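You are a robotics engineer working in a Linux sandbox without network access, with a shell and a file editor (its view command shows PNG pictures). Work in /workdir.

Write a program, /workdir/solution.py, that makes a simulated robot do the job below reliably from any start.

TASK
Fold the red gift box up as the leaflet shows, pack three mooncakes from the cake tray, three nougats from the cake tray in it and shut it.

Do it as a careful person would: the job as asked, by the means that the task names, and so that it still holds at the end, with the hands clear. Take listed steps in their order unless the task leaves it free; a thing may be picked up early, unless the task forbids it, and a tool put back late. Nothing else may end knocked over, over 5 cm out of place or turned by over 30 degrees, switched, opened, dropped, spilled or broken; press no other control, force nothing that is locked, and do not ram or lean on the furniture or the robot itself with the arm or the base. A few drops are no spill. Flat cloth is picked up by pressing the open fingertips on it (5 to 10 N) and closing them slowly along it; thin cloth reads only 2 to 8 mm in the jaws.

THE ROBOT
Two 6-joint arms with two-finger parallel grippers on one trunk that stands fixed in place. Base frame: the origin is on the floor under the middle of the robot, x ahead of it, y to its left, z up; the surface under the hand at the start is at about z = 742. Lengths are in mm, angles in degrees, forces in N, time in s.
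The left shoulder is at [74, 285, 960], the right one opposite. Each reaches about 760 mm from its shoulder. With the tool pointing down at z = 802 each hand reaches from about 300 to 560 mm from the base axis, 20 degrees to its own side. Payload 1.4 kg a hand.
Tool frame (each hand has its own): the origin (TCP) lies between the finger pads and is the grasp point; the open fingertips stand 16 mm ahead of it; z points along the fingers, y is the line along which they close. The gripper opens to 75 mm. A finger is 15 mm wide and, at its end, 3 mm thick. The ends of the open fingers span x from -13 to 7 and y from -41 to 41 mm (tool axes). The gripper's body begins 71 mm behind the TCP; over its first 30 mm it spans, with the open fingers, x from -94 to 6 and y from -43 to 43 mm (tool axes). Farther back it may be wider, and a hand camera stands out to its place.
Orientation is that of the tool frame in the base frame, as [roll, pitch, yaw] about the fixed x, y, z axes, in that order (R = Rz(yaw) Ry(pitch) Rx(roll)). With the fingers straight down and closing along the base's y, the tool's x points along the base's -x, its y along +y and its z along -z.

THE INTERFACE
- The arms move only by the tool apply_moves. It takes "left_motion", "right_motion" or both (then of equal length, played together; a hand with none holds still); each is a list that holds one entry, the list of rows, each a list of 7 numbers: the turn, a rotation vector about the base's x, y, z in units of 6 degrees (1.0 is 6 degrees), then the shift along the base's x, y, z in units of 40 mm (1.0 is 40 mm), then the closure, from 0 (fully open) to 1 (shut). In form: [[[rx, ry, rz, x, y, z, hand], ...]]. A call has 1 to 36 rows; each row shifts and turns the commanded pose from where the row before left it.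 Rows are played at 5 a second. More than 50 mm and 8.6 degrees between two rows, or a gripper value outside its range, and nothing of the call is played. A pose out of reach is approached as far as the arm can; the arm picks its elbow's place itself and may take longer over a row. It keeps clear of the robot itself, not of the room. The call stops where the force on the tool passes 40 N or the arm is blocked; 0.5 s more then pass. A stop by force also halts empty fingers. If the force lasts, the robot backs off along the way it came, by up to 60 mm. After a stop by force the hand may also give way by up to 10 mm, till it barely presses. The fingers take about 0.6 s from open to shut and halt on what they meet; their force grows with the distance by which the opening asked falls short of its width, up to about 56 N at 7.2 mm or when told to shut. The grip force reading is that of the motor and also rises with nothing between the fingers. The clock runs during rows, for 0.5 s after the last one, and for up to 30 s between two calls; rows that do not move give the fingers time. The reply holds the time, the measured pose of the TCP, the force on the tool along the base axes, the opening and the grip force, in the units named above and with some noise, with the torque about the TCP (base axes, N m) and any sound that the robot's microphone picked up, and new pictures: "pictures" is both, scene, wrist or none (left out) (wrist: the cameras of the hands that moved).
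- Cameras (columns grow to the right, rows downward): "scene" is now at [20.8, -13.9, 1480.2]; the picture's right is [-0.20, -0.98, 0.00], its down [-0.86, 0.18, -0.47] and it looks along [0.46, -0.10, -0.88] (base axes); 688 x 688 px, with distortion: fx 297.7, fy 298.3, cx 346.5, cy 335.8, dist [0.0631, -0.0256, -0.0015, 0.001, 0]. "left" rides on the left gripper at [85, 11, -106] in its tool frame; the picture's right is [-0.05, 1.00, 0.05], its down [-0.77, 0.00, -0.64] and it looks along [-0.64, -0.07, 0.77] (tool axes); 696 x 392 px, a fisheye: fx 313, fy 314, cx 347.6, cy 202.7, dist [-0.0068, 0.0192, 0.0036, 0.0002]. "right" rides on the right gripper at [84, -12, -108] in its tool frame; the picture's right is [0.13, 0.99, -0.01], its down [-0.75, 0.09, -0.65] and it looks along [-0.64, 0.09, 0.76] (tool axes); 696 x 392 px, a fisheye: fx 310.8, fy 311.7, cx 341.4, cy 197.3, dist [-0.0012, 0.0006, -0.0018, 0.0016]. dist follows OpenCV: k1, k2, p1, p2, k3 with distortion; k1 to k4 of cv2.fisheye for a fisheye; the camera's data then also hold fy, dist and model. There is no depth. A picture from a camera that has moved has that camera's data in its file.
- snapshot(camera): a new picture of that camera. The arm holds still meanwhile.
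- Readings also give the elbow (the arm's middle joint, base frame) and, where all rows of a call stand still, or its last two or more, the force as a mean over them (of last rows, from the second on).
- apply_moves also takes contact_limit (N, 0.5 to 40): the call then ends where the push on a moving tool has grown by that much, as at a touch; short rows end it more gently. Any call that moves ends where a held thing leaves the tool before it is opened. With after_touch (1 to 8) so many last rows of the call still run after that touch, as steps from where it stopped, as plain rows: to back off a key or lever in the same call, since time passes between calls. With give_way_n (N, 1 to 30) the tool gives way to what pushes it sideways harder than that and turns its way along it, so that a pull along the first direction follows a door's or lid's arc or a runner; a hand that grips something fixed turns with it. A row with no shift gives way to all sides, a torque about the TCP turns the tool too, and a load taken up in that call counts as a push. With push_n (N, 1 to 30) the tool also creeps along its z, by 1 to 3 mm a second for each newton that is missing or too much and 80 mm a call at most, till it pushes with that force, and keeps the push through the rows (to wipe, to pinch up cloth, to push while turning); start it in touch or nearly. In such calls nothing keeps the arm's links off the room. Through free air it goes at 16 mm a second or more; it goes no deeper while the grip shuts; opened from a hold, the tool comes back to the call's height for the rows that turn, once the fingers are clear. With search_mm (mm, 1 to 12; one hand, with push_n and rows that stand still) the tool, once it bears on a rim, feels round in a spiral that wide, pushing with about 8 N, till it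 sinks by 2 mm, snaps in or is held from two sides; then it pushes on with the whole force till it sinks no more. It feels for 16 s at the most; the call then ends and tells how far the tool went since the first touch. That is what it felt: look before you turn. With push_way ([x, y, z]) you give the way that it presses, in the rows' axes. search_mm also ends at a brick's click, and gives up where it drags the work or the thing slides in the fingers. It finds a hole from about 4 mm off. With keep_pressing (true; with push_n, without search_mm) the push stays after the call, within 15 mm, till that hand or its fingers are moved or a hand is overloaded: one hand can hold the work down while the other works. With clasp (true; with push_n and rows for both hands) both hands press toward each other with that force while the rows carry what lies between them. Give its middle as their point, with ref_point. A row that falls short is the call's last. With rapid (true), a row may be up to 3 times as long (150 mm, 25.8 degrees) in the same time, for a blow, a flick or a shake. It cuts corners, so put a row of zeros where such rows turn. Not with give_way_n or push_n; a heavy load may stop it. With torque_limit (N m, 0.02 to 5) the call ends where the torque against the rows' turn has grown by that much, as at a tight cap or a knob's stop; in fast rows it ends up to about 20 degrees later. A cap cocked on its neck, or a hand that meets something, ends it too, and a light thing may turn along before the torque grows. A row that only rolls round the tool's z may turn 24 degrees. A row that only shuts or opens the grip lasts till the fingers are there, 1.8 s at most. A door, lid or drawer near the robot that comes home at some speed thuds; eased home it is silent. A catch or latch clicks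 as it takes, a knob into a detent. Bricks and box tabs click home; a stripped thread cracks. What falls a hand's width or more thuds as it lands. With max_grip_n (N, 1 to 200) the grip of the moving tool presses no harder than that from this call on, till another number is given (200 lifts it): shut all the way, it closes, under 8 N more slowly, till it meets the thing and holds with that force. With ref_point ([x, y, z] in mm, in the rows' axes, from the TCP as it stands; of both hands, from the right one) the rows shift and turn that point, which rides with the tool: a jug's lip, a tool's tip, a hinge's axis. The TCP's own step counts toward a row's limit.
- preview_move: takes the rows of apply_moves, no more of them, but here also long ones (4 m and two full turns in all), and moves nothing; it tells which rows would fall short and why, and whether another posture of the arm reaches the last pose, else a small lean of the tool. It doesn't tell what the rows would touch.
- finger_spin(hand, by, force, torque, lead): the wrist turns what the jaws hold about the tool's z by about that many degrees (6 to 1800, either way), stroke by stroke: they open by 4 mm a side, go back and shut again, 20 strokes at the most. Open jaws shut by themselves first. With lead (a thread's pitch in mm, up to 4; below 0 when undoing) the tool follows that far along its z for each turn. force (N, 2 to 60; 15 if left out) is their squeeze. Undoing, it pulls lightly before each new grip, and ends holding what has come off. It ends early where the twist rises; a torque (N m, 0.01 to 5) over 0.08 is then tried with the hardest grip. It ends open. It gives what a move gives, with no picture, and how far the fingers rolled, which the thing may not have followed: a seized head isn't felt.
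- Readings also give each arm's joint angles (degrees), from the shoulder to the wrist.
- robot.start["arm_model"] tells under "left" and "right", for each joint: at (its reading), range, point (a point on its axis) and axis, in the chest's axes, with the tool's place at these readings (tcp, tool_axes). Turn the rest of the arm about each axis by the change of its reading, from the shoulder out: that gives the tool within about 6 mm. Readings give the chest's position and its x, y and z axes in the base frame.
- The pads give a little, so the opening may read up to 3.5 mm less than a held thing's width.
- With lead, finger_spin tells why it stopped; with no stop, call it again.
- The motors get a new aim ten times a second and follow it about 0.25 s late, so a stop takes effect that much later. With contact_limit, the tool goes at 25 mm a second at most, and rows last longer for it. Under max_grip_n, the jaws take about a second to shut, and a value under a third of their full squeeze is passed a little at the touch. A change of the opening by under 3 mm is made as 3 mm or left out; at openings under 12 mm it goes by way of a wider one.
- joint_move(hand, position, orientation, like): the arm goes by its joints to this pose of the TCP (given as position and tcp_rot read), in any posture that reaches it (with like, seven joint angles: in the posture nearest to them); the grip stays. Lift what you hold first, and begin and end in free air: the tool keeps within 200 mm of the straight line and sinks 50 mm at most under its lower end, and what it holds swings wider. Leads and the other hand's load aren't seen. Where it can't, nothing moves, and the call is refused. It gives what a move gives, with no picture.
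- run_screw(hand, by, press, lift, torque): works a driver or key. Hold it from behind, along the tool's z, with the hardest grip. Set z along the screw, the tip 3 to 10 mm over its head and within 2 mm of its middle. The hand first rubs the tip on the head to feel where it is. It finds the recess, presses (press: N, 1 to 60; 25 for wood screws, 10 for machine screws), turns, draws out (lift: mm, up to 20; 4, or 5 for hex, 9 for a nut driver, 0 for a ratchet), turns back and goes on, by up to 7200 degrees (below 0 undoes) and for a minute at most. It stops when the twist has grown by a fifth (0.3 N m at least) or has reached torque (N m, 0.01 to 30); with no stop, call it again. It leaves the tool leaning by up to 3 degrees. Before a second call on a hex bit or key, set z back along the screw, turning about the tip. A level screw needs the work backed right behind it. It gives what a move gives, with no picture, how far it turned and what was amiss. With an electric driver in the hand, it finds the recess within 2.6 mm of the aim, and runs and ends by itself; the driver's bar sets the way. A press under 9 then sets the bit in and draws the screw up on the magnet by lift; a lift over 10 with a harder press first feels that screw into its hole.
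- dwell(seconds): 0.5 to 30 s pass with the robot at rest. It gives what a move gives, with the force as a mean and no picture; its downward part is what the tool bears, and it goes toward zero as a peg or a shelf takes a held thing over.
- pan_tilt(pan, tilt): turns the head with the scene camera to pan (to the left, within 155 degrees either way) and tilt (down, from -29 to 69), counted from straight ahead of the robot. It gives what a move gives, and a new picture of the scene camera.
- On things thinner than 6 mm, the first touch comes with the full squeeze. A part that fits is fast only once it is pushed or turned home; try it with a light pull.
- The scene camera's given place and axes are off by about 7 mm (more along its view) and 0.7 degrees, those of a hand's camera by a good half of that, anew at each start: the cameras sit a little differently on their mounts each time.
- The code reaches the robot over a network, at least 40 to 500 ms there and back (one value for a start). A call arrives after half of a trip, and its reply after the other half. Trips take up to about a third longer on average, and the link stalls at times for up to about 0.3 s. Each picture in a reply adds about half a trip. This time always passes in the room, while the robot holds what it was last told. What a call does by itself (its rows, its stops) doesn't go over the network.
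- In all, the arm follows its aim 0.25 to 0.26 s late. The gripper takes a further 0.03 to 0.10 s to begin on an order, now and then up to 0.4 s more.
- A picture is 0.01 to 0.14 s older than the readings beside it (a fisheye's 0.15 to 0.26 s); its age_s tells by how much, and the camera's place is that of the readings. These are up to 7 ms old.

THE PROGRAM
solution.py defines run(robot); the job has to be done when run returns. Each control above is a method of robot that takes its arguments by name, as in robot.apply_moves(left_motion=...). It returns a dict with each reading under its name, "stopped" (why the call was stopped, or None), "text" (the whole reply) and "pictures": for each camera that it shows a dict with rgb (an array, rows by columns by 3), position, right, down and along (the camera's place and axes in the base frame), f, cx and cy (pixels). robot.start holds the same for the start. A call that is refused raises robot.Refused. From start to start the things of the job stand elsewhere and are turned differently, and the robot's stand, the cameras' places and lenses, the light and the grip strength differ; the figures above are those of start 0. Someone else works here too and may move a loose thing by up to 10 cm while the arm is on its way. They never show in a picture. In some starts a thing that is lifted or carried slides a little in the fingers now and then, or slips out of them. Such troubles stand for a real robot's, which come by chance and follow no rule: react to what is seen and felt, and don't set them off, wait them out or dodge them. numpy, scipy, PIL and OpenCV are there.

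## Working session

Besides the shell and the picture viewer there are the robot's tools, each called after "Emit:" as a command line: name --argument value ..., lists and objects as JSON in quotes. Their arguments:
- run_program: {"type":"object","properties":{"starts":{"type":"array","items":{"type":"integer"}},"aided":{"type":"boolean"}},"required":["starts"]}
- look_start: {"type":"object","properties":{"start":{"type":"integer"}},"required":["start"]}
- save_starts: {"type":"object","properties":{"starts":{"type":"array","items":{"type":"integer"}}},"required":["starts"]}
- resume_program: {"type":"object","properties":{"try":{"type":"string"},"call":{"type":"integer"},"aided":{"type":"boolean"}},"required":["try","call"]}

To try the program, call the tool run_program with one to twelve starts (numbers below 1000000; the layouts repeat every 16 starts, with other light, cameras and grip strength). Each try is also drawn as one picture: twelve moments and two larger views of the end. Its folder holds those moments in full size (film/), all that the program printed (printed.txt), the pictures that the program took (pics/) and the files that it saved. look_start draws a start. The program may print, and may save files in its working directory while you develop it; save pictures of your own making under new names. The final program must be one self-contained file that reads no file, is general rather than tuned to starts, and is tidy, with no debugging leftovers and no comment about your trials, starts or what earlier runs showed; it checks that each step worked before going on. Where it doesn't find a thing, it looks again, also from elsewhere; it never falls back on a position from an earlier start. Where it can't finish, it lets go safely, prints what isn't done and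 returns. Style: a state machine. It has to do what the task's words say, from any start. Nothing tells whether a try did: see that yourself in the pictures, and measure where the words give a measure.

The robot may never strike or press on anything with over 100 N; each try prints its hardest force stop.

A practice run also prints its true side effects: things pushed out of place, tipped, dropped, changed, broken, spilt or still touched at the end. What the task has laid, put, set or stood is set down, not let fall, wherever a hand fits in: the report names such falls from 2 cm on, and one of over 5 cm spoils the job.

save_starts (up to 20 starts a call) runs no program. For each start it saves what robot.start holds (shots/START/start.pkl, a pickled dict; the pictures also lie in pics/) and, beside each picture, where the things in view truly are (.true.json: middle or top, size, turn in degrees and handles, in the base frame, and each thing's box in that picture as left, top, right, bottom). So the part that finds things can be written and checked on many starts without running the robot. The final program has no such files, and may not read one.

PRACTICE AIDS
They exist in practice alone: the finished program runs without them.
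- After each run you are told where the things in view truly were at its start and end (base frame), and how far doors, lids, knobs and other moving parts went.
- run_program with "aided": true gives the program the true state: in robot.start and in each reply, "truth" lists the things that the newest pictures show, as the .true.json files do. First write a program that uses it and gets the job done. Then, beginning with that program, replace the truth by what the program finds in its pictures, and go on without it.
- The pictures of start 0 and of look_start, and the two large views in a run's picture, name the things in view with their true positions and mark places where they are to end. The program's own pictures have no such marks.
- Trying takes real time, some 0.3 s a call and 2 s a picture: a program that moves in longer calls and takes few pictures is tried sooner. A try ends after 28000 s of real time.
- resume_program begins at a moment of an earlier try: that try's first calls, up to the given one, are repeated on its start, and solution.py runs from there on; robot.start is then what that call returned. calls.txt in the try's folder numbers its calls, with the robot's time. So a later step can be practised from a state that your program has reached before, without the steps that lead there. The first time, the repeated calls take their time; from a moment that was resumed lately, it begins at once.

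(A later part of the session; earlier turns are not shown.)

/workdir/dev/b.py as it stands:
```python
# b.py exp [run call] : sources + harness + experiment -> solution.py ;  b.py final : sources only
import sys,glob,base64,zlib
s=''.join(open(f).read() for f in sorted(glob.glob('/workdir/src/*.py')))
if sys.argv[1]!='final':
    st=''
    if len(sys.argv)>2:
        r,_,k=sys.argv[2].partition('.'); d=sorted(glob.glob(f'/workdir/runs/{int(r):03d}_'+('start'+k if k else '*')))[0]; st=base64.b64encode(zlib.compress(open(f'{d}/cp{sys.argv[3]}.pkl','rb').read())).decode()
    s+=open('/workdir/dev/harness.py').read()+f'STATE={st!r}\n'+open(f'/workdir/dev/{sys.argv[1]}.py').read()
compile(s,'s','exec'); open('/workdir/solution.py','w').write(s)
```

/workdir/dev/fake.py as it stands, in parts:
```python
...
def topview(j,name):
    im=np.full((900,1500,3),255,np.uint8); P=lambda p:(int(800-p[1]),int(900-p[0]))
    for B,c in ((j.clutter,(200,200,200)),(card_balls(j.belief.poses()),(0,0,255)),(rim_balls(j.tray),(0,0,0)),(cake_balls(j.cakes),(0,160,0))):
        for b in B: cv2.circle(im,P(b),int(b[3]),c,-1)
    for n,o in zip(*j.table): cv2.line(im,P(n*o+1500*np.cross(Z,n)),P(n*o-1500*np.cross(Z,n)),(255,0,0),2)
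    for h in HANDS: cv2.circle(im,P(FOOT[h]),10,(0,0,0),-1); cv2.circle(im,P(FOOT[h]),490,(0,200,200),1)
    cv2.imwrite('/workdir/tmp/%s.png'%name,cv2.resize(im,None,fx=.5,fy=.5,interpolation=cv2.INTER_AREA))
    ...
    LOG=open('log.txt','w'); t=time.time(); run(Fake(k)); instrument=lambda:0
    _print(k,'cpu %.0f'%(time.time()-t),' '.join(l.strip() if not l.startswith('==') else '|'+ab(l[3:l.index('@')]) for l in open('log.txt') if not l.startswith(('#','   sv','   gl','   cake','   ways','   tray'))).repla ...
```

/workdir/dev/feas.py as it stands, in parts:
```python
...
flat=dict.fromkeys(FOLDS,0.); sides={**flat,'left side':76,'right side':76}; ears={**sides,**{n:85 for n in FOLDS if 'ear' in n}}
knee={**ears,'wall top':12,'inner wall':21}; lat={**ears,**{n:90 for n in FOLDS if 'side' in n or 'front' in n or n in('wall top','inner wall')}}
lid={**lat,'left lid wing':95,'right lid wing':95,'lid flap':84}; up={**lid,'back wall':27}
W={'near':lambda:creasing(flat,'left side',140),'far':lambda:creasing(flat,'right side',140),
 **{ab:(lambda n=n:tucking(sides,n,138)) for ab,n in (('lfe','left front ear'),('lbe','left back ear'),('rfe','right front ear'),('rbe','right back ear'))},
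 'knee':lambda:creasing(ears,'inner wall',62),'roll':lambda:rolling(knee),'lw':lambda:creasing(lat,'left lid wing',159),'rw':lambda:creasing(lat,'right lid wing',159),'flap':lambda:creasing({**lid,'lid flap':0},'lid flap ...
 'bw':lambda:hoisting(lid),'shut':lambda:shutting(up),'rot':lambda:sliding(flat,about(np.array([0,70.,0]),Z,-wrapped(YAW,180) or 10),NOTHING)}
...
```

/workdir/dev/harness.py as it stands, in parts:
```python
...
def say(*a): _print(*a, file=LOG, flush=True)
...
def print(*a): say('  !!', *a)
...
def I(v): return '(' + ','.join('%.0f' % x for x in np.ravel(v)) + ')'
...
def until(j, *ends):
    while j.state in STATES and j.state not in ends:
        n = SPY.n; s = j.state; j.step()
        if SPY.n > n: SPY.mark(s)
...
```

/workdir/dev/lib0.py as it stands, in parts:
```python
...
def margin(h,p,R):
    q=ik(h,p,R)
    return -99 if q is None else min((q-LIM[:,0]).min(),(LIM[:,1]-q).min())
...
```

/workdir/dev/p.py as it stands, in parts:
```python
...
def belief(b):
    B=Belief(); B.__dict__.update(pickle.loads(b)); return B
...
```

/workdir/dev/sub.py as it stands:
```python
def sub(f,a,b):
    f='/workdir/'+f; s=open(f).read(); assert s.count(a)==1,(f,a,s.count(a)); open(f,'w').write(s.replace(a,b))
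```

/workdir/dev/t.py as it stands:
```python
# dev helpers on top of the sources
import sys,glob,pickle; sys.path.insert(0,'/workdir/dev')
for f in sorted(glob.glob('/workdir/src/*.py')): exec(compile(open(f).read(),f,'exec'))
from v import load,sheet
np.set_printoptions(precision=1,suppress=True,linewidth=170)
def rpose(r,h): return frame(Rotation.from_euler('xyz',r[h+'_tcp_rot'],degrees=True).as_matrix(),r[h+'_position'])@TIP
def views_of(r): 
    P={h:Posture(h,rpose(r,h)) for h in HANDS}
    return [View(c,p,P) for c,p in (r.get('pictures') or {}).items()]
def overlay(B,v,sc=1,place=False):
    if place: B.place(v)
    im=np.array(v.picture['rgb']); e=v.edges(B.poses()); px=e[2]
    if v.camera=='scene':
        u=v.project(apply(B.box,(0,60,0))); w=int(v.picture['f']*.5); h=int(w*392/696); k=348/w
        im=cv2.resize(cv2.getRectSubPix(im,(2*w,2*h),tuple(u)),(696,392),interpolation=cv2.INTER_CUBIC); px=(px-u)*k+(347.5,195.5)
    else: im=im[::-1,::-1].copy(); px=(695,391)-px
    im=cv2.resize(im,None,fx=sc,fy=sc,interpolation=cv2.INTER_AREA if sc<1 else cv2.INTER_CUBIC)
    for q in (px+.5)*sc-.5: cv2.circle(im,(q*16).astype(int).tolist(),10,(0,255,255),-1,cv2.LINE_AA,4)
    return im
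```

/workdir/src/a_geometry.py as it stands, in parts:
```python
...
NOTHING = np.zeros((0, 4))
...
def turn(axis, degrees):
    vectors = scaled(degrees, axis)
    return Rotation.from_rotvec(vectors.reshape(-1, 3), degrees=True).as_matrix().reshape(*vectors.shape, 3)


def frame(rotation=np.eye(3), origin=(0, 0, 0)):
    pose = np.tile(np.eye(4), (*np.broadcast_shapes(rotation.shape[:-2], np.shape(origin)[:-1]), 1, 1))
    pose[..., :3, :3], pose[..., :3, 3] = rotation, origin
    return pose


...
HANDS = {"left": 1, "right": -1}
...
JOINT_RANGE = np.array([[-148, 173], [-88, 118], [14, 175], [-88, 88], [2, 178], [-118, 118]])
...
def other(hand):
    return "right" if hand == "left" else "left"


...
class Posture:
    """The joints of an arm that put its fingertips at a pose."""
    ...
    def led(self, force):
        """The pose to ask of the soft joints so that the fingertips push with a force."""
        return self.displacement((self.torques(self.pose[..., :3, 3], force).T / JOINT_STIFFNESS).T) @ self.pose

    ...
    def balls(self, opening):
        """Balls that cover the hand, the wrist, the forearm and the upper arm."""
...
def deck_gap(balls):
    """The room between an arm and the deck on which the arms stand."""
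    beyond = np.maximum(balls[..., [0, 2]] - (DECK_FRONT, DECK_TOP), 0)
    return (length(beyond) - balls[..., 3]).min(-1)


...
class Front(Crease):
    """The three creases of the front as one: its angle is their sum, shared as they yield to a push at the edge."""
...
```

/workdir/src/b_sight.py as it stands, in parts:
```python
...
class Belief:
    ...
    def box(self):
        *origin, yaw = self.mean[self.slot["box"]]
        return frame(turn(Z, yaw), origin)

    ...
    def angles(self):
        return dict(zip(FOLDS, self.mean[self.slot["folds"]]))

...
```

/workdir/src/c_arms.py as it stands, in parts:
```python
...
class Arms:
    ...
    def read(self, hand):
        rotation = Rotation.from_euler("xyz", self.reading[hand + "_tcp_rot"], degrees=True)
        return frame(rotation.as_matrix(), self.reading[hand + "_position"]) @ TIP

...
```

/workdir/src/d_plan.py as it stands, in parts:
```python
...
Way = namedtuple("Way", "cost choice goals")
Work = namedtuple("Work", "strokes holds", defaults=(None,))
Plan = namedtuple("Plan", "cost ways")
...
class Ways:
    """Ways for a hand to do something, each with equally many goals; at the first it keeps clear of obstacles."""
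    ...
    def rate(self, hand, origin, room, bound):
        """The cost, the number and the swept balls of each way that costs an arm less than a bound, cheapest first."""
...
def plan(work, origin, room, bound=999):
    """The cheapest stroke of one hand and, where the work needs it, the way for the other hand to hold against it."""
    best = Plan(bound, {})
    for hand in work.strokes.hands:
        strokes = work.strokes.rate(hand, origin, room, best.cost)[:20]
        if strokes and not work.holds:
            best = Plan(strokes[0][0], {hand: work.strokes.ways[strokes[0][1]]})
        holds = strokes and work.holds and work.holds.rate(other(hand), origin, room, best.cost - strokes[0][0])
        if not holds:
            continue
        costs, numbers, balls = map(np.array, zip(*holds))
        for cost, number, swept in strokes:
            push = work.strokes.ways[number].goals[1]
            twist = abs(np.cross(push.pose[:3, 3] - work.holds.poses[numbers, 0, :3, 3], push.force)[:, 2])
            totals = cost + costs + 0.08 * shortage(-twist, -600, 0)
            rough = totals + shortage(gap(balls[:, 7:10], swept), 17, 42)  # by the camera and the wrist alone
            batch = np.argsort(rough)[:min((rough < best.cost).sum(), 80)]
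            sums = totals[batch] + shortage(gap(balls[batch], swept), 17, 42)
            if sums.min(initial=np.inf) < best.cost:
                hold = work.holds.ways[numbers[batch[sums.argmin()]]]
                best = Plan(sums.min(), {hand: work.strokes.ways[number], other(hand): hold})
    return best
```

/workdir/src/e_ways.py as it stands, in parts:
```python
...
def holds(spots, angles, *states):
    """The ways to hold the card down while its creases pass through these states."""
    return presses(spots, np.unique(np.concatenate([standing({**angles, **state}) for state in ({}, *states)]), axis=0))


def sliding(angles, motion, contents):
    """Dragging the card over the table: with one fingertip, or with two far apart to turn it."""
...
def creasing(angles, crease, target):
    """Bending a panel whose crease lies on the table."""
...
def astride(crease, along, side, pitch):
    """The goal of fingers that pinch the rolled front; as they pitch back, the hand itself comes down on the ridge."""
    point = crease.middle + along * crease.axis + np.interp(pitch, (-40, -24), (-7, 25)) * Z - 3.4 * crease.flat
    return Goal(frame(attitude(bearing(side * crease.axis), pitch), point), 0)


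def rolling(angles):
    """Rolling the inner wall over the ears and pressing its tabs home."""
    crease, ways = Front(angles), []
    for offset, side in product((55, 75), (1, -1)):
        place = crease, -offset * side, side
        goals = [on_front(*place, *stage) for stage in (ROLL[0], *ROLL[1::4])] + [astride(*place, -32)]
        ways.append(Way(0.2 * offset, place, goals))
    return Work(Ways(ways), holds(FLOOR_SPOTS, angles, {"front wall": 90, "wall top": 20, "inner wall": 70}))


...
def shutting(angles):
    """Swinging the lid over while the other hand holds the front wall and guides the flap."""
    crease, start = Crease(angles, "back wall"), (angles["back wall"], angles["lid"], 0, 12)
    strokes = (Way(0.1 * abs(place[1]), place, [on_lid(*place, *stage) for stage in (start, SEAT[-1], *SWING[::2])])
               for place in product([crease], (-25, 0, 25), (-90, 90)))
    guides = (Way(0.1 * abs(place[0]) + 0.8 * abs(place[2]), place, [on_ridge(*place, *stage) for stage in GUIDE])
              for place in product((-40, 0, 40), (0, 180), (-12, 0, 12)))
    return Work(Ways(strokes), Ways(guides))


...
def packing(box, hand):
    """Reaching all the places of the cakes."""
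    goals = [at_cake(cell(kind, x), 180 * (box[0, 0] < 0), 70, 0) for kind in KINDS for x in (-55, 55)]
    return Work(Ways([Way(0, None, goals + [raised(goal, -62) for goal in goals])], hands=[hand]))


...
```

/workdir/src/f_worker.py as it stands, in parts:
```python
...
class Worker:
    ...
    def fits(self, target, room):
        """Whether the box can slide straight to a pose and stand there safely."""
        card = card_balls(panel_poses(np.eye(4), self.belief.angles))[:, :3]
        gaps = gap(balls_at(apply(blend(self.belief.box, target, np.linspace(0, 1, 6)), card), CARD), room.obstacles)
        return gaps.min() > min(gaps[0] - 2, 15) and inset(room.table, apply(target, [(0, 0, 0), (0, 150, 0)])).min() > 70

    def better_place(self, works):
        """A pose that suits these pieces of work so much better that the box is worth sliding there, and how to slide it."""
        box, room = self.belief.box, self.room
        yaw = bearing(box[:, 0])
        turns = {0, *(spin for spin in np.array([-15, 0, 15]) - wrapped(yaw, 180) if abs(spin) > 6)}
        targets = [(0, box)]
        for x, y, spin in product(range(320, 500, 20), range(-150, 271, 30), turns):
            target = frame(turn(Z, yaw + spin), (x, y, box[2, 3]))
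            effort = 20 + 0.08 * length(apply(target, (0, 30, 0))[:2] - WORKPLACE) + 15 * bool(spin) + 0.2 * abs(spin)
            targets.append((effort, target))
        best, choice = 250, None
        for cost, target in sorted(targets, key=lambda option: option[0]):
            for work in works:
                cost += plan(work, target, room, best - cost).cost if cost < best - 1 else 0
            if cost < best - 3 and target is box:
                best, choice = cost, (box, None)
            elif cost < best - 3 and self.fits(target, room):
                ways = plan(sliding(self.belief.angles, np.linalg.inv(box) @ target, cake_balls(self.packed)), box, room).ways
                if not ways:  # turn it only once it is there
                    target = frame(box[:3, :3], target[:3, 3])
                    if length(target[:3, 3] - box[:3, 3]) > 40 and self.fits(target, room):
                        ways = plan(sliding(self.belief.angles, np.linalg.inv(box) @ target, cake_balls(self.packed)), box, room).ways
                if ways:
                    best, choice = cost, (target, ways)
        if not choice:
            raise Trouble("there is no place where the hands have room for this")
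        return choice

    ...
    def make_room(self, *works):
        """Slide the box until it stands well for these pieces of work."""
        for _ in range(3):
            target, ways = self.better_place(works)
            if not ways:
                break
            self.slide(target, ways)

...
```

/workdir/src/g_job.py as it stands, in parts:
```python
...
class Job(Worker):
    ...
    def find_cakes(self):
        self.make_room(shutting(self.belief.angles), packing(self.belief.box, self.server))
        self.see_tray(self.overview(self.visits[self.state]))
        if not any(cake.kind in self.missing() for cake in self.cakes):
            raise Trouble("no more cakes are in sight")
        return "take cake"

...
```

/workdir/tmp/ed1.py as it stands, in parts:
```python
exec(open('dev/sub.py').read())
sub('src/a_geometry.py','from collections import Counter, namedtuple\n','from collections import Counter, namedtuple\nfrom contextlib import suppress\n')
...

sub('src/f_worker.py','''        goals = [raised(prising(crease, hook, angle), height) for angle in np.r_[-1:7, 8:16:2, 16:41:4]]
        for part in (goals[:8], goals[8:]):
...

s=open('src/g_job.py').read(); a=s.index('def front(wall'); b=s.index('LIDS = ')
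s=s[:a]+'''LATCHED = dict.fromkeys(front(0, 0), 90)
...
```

```bash
cd /workdir && sed -i "s/^W={/_cr=creasing; creasing=lambda a,n,t:_cr(a,Front(a) if n=='inner wall' else Crease(a,n),t)\nW={/; s/'inner wall',62/'inner wall',152/; s/'wall top':12,'inner wall':21/**front(54,33)/" dev/feas.py && python dev/feas.py 5,-15,180 knee roll lw rw flap bw shut; python dev/b.py full; TOP="raise front" python dev/fake.py 24
```

```text
  5 knee    roll    lw      rw      flap    bw      shut    5s
480 11125.. ....... 55..... ....... 1127... ....... .......
440 11112.. 5...... 54..... 3349... 1114... ...445. .......
400 111114. 445.... 33..... 3226... 1113... ..4323. .......
360 111112. 3345... ....... 3357... 1111... 744223. .......
320 111111. ....... ....... 66..... 1111... ..3222. .......
-15 knee    roll    lw      rw      flap    bw      shut    4s
480 11112.. 6...... ....... ....... 336.... 53225.. .......
440 111114. 444.... 7...... ....... 213.... 43223.. .......
400 111112. 3334... 56..... ....... 1119... 422124. ...3...
360 111111. 33334.. 357.... ....... 1114... 322114. ...4...
320 111112. ....65. 2269... .449... 1112... 332123. .......
180 knee    roll    lw      rw      flap    bw      shut    8s
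480 421111. ....... ....... ....666 ..31112 .65.... .......
440 211111. ....55. ....... ...6565 .511111 434.... .......
400 1111111 ..54334 .7333.3 ...4454 .411111 2344... .......
360 1111111 .533333 .753343 ..94333 .211111 22334.. .......
320 1111112 ....... .974333 ....... .211111 2225... .......
24 cpu 64 cal 1.00 (289,381,5)|fb|ft|ct slide (380,90,5)|rs|rs|te|te|te|te|e
```

```bash
cd /workdir && grep -h -o "row [0-9]*: the [a-z' ]*;" runs/091_*/log.txt runs/08[0-9]*/log.txt | sed 's/row [0-9]*//' | sort | uniq -c; cat > tmp/a1.py <<'E'
import sys; sys.argv=['x']; __name__='m'
exec(open('/workdir/dev/feas.py').read())
def best(w,O,n=3):
    out=[]
    for h in HANDS:
        S=w.strokes.rate(h,O,room,999); H=w.holds.rate(other(h),O,room,999); print(h,len(S),len(H),end='; ')
        for c,i,sw in S[:20]:
            for d,k,b in H[:400]:
                D=cdist(b[:,:3],sw[:,:3])-b[:,3:]-sw[:,3]; a,e=np.unravel_index(D.argmin(),D.shape)
                out.append((round(D.min()),h,round(c),round(d),[x for x in w.strokes.ways[i].choice if not isinstance(x,Crease)],w.holds.ways[k].choice,'hold',divmod(int(a),46),'act',divmod(int(e),46)))
    print()
    for o in sorted(out,key=lambda o:-o[0])[:n]: print(o)
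for yaw,x,y in ((5,380,0),(5,380,75),(-10,414,27),(180,420,0)):
    best(W['shut'](),frame(turn(Z,yaw),(x,y,743)))
best(W['roll'](),frame(turn(Z,5),(400,90,743)))
best(W['roll'](),frame(turn(Z,5),(440,0,743)))
E
python tmp/a1.py
```

```text
     31 : the arm would meet the robot's body;
left 3 9; right 0 0; 
(2, 'left', 4, 14, [-25, -90], (-40, 0, 12), 'hold', (2, 0), 'act', (1, 1))
(1, 'left', 2, 14, [25, -90], (-40, 0, 12), 'hold', (2, 2), 'act', (1, 1))
(-1, 'left', 2, 10, [25, -90], (0, 0, 12), 'hold', (2, 2), 'act', (1, 1))
left 3 9; right 0 0; 
(2, 'left', 4, 14, [-25, -90], (-40, 0, 12), 'hold', (2, 0), 'act', (1, 1))
(1, 'left', 2, 14, [25, -90], (-40, 0, 12), 'hold', (2, 2), 'act', (1, 1))
(-1, 'left', 2, 10, [25, -90], (0, 0, 12), 'hold', (2, 2), 'act', (1, 1))
left 3 9; right 0 0; 
(2, 'left', 2, 14, [-25, -90], (-40, 0, 12), 'hold', (2, 0), 'act', (1, 1))
(1, 'left', 2, 14, [25, -90], (-40, 0, 12), 'hold', (2, 2), 'act', (1, 1))
(-1, 'left', 2, 10, [25, -90], (0, 0, 12), 'hold', (2, 2), 'act', (1, 1))
left 0 0; right 3 9; 
(2, 'right', 2, 14, [25, 90], (40, 180, 12), 'hold', (2, 1), 'act', (1, 0))
(1, 'right', 2, 14, [-25, 90], (40, 180, 12), 'hold', (2, 3), 'act', (1, 0))
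(-1, 'right', 2, 10, [-25, 90], (0, 180, 12), 'hold', (2, 3), 'act', (1, 0))
left 0 153; right 0 408; 
left 0 272; right 0 366; 
```

```bash
cd /workdir && sed -i 's/for stage in (start, SEAT\[-1\], \*SWING\[::2\])/for stage in (start, TUCK[-1], *SWING[::2])/' src/e_ways.py && cat >> tmp/a1.py <<'E'
w=W['roll']().strokes
for yaw,x,y in ((5,400,90),(5,440,0),(-8,433,20)):
  O=frame(turn(Z,yaw),(x,y,743))
  for h in HANDS:
    P=Posture(h,O@w.poses); L=Posture(h,P.led(w.forces@O[:3,:3].T))
    for i in range(len(w.ways)):
        m=np.minimum(P.angles[i]-JOINT_RANGE[:,0],JOINT_RANGE[:,1]-P.angles[i])
        if m.min()>-15: print(yaw,x,y,h,w.ways[i].choice[1:],m.min(0).round(),m.argmin(0),L.margin[i].min().round(),deck_gap(P.balls(w.openings))[i].round())
E
python tmp/a1.py | grep -v "^(-"
```

```text
left 3 9; right 0 0; 
(9, 'left', 4, 14, [-25, -90], (-40, 0, 12), 'hold', (2, 0), 'act', (1, 24))
(7, 'left', 2, 21, [25, -90], (40, 0, -12), 'hold', (2, 0), 'act', (1, 26))
(6, 'left', 0, 4, [0, -90], (-40, 0, 0), 'hold', (2, 2), 'act', (1, 24))
left 3 9; right 0 0; 
(9, 'left', 4, 14, [-25, -90], (-40, 0, 12), 'hold', (2, 0), 'act', (1, 24))
(7, 'left', 2, 29, [25, -90], (40, 0, -12), 'hold', (2, 0), 'act', (1, 26))
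(6, 'left', 0, 4, [0, -90], (-40, 0, 0), 'hold', (2, 2), 'act', (1, 24))
left 3 9; right 0 0; 
(9, 'left', 2, 14, [-25, -90], (-40, 0, 12), 'hold', (2, 0), 'act', (1, 24))
(7, 'left', 2, 14, [25, -90], (40, 0, -12), 'hold', (2, 0), 'act', (1, 26))
(6, 'left', 2, 0, [-25, -90], (0, 0, 0), 'hold', (2, 0), 'act', (1, 24))
left 0 0; right 3 9; 
(9, 'right', 2, 14, [25, 90], (40, 180, 12), 'hold', (2, 1), 'act', (1, 23))
(7, 'right', 2, 31, [-25, 90], (-40, 180, -12), 'hold', (2, 1), 'act', (1, 25))
(6, 'right', 2, 0, [25, 90], (0, 180, 0), 'hold', (2, 1), 'act', (1, 23))
left 0 153; right 0 408; 
left 0 272; right 0 366; 
5 400 90 left (55, -1) [126.  27.  -0. -13.  69.  66.] [0 5 5 5 5 0] -13.0 [50. 64. 72. 71. 67.  8.]
5 400 90 left (75, -1) [124.  35.  16.  -4.  68.  64.] [0 5 5 5 5 0] -4.0 [57. 69. 75. 71. 70. 20.]
5 400 90 right (75, -1) [128.  27.  -0. -15.  71.  78.] [3 5 5 5 5 3] -15.0 [84. 80. 72. 69. 68.  8.]
5 440 0 left (-55, 1) [121.  34.  -0.  -1.  62. -14.] [5 4 0 1 5 3] -14.0 [28. 30. 26. 22. 20. 50.]
5 440 0 left (55, -1) [123.  27.  -0. -12.  66.  63.] [0 5 0 5 5 0] -12.0 [28. 30. 27. 28. 20.  9.]
5 440 0 left (75, -1) [121.  27.  -0. -11.  66.  61.] [0 5 0 5 5 0] -11.0 [29. 31. 37. 42. 36.  9.]
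-8 433 20 left (55, -1) [121.  27.  -0. -15.  72.  74.] [0 5 0 5 5 0] -15.0 [30. 32. 52. 53. 49.  8.]
-8 433 20 left (75, -1) [119.  27.  -0. -15.  71.  72.] [0 5 0 5 5 0] -15.0 [30. 43. 59. 59. 55.  8.]
-8 433 20 right (55, -1) [138.  35.  18.  -5.  70.  75.] [3 5 5 5 5 3] -5.0 [87. 83. 76. 72. 71. 22.]
-8 433 20 right (75, -1) [136.  43.  34.   4.  70.  73.] [3 5 5 5 5 3] 4.0 [89. 86. 79. 75. 74. 33.]
```

```bash
cd /workdir && python - <<'E'
exec(open('dev/sub.py').read())
sub('src/d_plan.py','Work = namedtuple("Work", "strokes holds", defaults=(None,))','Work = namedtuple("Work", "strokes holds spacing", defaults=(None, 17))')
s=open('src/d_plan.py').read().replace('swept), 17, 42)','swept) - work.spacing, 0, 25)'); open('src/d_plan.py','w').write(s)
sub('src/e_ways.py','return Work(Ways(strokes), Ways(guides))','return Work(Ways(strokes), Ways(guides), spacing=2)')
E
python dev/feas.py 15,5,-15,-30,180 roll shut | paste - - - - - - | cut -c1-200; cat > dev/e1.py <<'E'
def main(j):
    until(j,'raise front'); topview(j,'top')
    A=j.belief.angles; w1,w2=creasing(A,Front(A),152),rolling(A)
    for x,y,s in product((360,400),(0,60),(5,-15)):
        T=frame(turn(Z,s),(x,y,j.belief.box[2,3]))
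        say(x,y,s,I([plan(w,T,j.room).cost for w in (w1,w2)]),j.fits(T,j.room),I(plan(sliding(A,np.linalg.inv(j.belief.box)@T,NOTHING),j.belief.box,j.room).cost),';')
E
python dev/b.py e1; python dev/fake.py 24
```

```text
 15 roll    shut    1s	480 ....... .3233..	440 ....... 322223.	400 45..... 222233.	360 345.... .......	320 334.... .......
  5 roll    shut    1s	480 ....... .22224.	440 5...... .22224.	400 445.... 222223.	360 3345... 222223.	320 ....... 333334.
-15 roll    shut    0s	480 6...... ..2....	440 444.... .223...	400 3334... .222...	360 33334.. 22224..	320 ....65. 22223..
-30 roll    shut    0s	480 .44.... .......	440 33334.. .......	400 33333.. .3.....	360 44443.. 223....	320 ...445. 2235...
180 roll    shut    0s	480 ....... 2222...	440 ....55. 2222...	400 ..54334 22222..	360 .533333 22222..	320 ....... 22222..
24 cpu 67 cal 1.00 (289,381,5)|fb|ft|ct slide (380,90,5)|rs|rs|te|te|te|te 360 0 5 (31,44) False (0) ; 360 0 -15 (22,35) False (0) ; 360 60 5 (17,57) False (0) ; 360 60 -15 (10,35) False (0) ; 400 0 5 (53,999) False (0) ; 400 0 -15 (999,35) False (0) ; 400 60 5 (999,999) False (0) ; 400 60 -15 (10,42) False (0) ;|e
```

View /workdir/tmp/top.png

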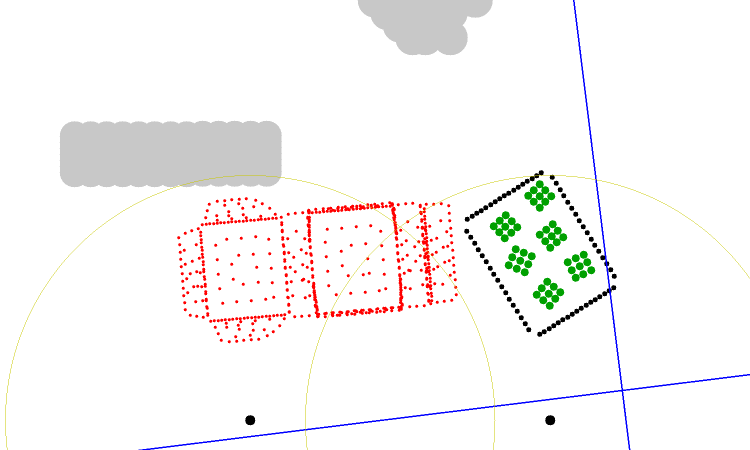

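```bash
cd /workdir && python - <<'E'
exec(open('dev/sub.py').read())
sub('src/e_ways.py','astride(*place, -32)','astride(*place, -27)')
sub('src/f_worker.py','''            for work in works:
                cost += plan(work, target, room, best - cost).cost if cost < best - 1 else 0''','''            for work, most in zip(works, (999, 80)):  # what comes later can be done elsewhere
                cost += plan(work, target, room, min(best - cost, most)).cost if cost < best - 1 else 0''')
sub('src/g_job.py','self.make_room(shutting(self.belief.angles), packing(self.belief.box, self.server))','self.make_room(packing(self.belief.box, self.server), shutting(self.belief.angles))')
sub('dev/fake.py',"('#','   sv',","('#','   cal','   sv',")
E
python dev/b.py full && (W=600 timeout 570 python dev/fake.py 17 12 3 4 7 > tmp/o1 2>&1 & W=600 timeout 570 python dev/fake.py 24 31 25 26 30; wait; cat tmp/o1)
```

```text
24 cpu 102 |fb|ft|ct slide (380,90,5)|rs|rs|te|te|te|te|rf slide (360,0,5)|rf slide (420,0,15)|cl|cl|cl slide (400,90,15)|rb slide (400,-30,15)|fc......|sl|cb|cb|rt|rt END done|e
31 cpu 66 |fb|ft slide (460,30,-35)|rs|rs|te slide (440,150,-35)|te|te|te slide (480,30,-35)|rf|rf slide (420,-60,-35)|cl slide (480,-30,15)|cl|cl slide (420,-30,-15)|rb|fc......|sl END done|e
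25 cpu 79 |fb|ft|ct slide (380,0,6)|rs|rs slide (440,0,6)|te|te|te|te slide (360,0,6)|rf|rf slide (460,-60,6)|cl|cl|cl slide (340,30,6)|rb slide (400,-30,6)|fc......|sl|cb|cb|rt|rt END done|e
26 cpu 83 |fb|ft|ct slide (380,0,-10)|rs slide (340,0,-10) ARMS ['go', 'travel'] (7)|rs slide (420,60,-10)|te|te|te|te|rf|rf slide (440,-90,15) ARMS ['bend', 'stroke'] (7) ARMS ['bend', 'lift'] (7)|cl|cl|cl slide (340,60,-15)|rb slide (400,-30,-15)|fc......|sl|cb|cb|rt|rt END done|e
30 cpu 88 |fb|ft|ct|rs slide (420,150,165)|rs|te|te|te|te|rf|rf|cl|cl|cl slide (340,120,-165)|rb slide (400,30,-165)|fc.....|tc|fc|tc|fc|tc|fc|tc|fc|tc|fc|tc|fc|tc|fc|tc|fc|tc END stuck !! Not done: take cake, place cake, shut lid, clear box, return tray|e
17 cpu 71 |fb|ft|ct|rs|rs|te|te|te slide (420,-30,19)|te slide (380,-30,19)|rf|rf slide (440,-90,19)|cl ARMS ['hover', 'travel'] (6)|cl|cl slide (400,-30,-15)|rb|fc......|sl|cb|cb|rt|rt END done|e
12 cpu 116 |fb|ft|ct|rs slide (320,30,-32)|rs slide (360,0,-32)|te|te slide (440,90,-15)|te|te slide (400,30,-15)|rf|rf slide (380,-90,-15)|cl slide (320,-30,-15)|cl|cl ARMS ['go', 'travel'] (4)|rb slide (400,-30,-15)|fc......|sl|cb|cb|rt|rt END done|e
3 cpu 63 |fb|ft|ct slide (460,60,30)|rs ARMS ['hover', 'travel'] (-0)|rs|te|te|te slide (420,60,-15)|te|rf|rf slide (480,-30,15)|cl|cl|cl slide (440,-30,-15)|rb|fc......|sl|cb|cb|rt|rt END done|e
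4 cpu 59 |fb|ft|ct slide (460,30,27)|rs ARMS ['hover', 'travel'] (-9) ARMS ['touch', 'touch'] (2)|rs|te|te|te slide (380,0,0)|te|rf|rf slide (380,-90,0) ARMS ['touch', 'touch'] (6) ARMS ['touch', 'touch'] (-5) ARMS ['bend', 'team_up'] (-5) ARMS ['bend', 'stroke'] (4) ARMS ['bend', 'lift'] (4) ARMS ['go', 'travel'] (6)|cl|cl|cl|rb|fc......|sl|cb|cb|rt|rt END done|e
7 cpu 51 |fb|ft|ct slide (420,-30,17)|rs|rs|te|te|te|te slide (380,0,0)|rf|rf slide (380,-90,0) ARMS ['touch', 'touch'] (7) ARMS ['touch', 'touch'] (4) ARMS ['bend', 'team_up'] (4) ARMS ['go', 'travel'] (6)|cl|cl|cl|rb|fc......|sl|cb|cb|rt|rt END done|e
```

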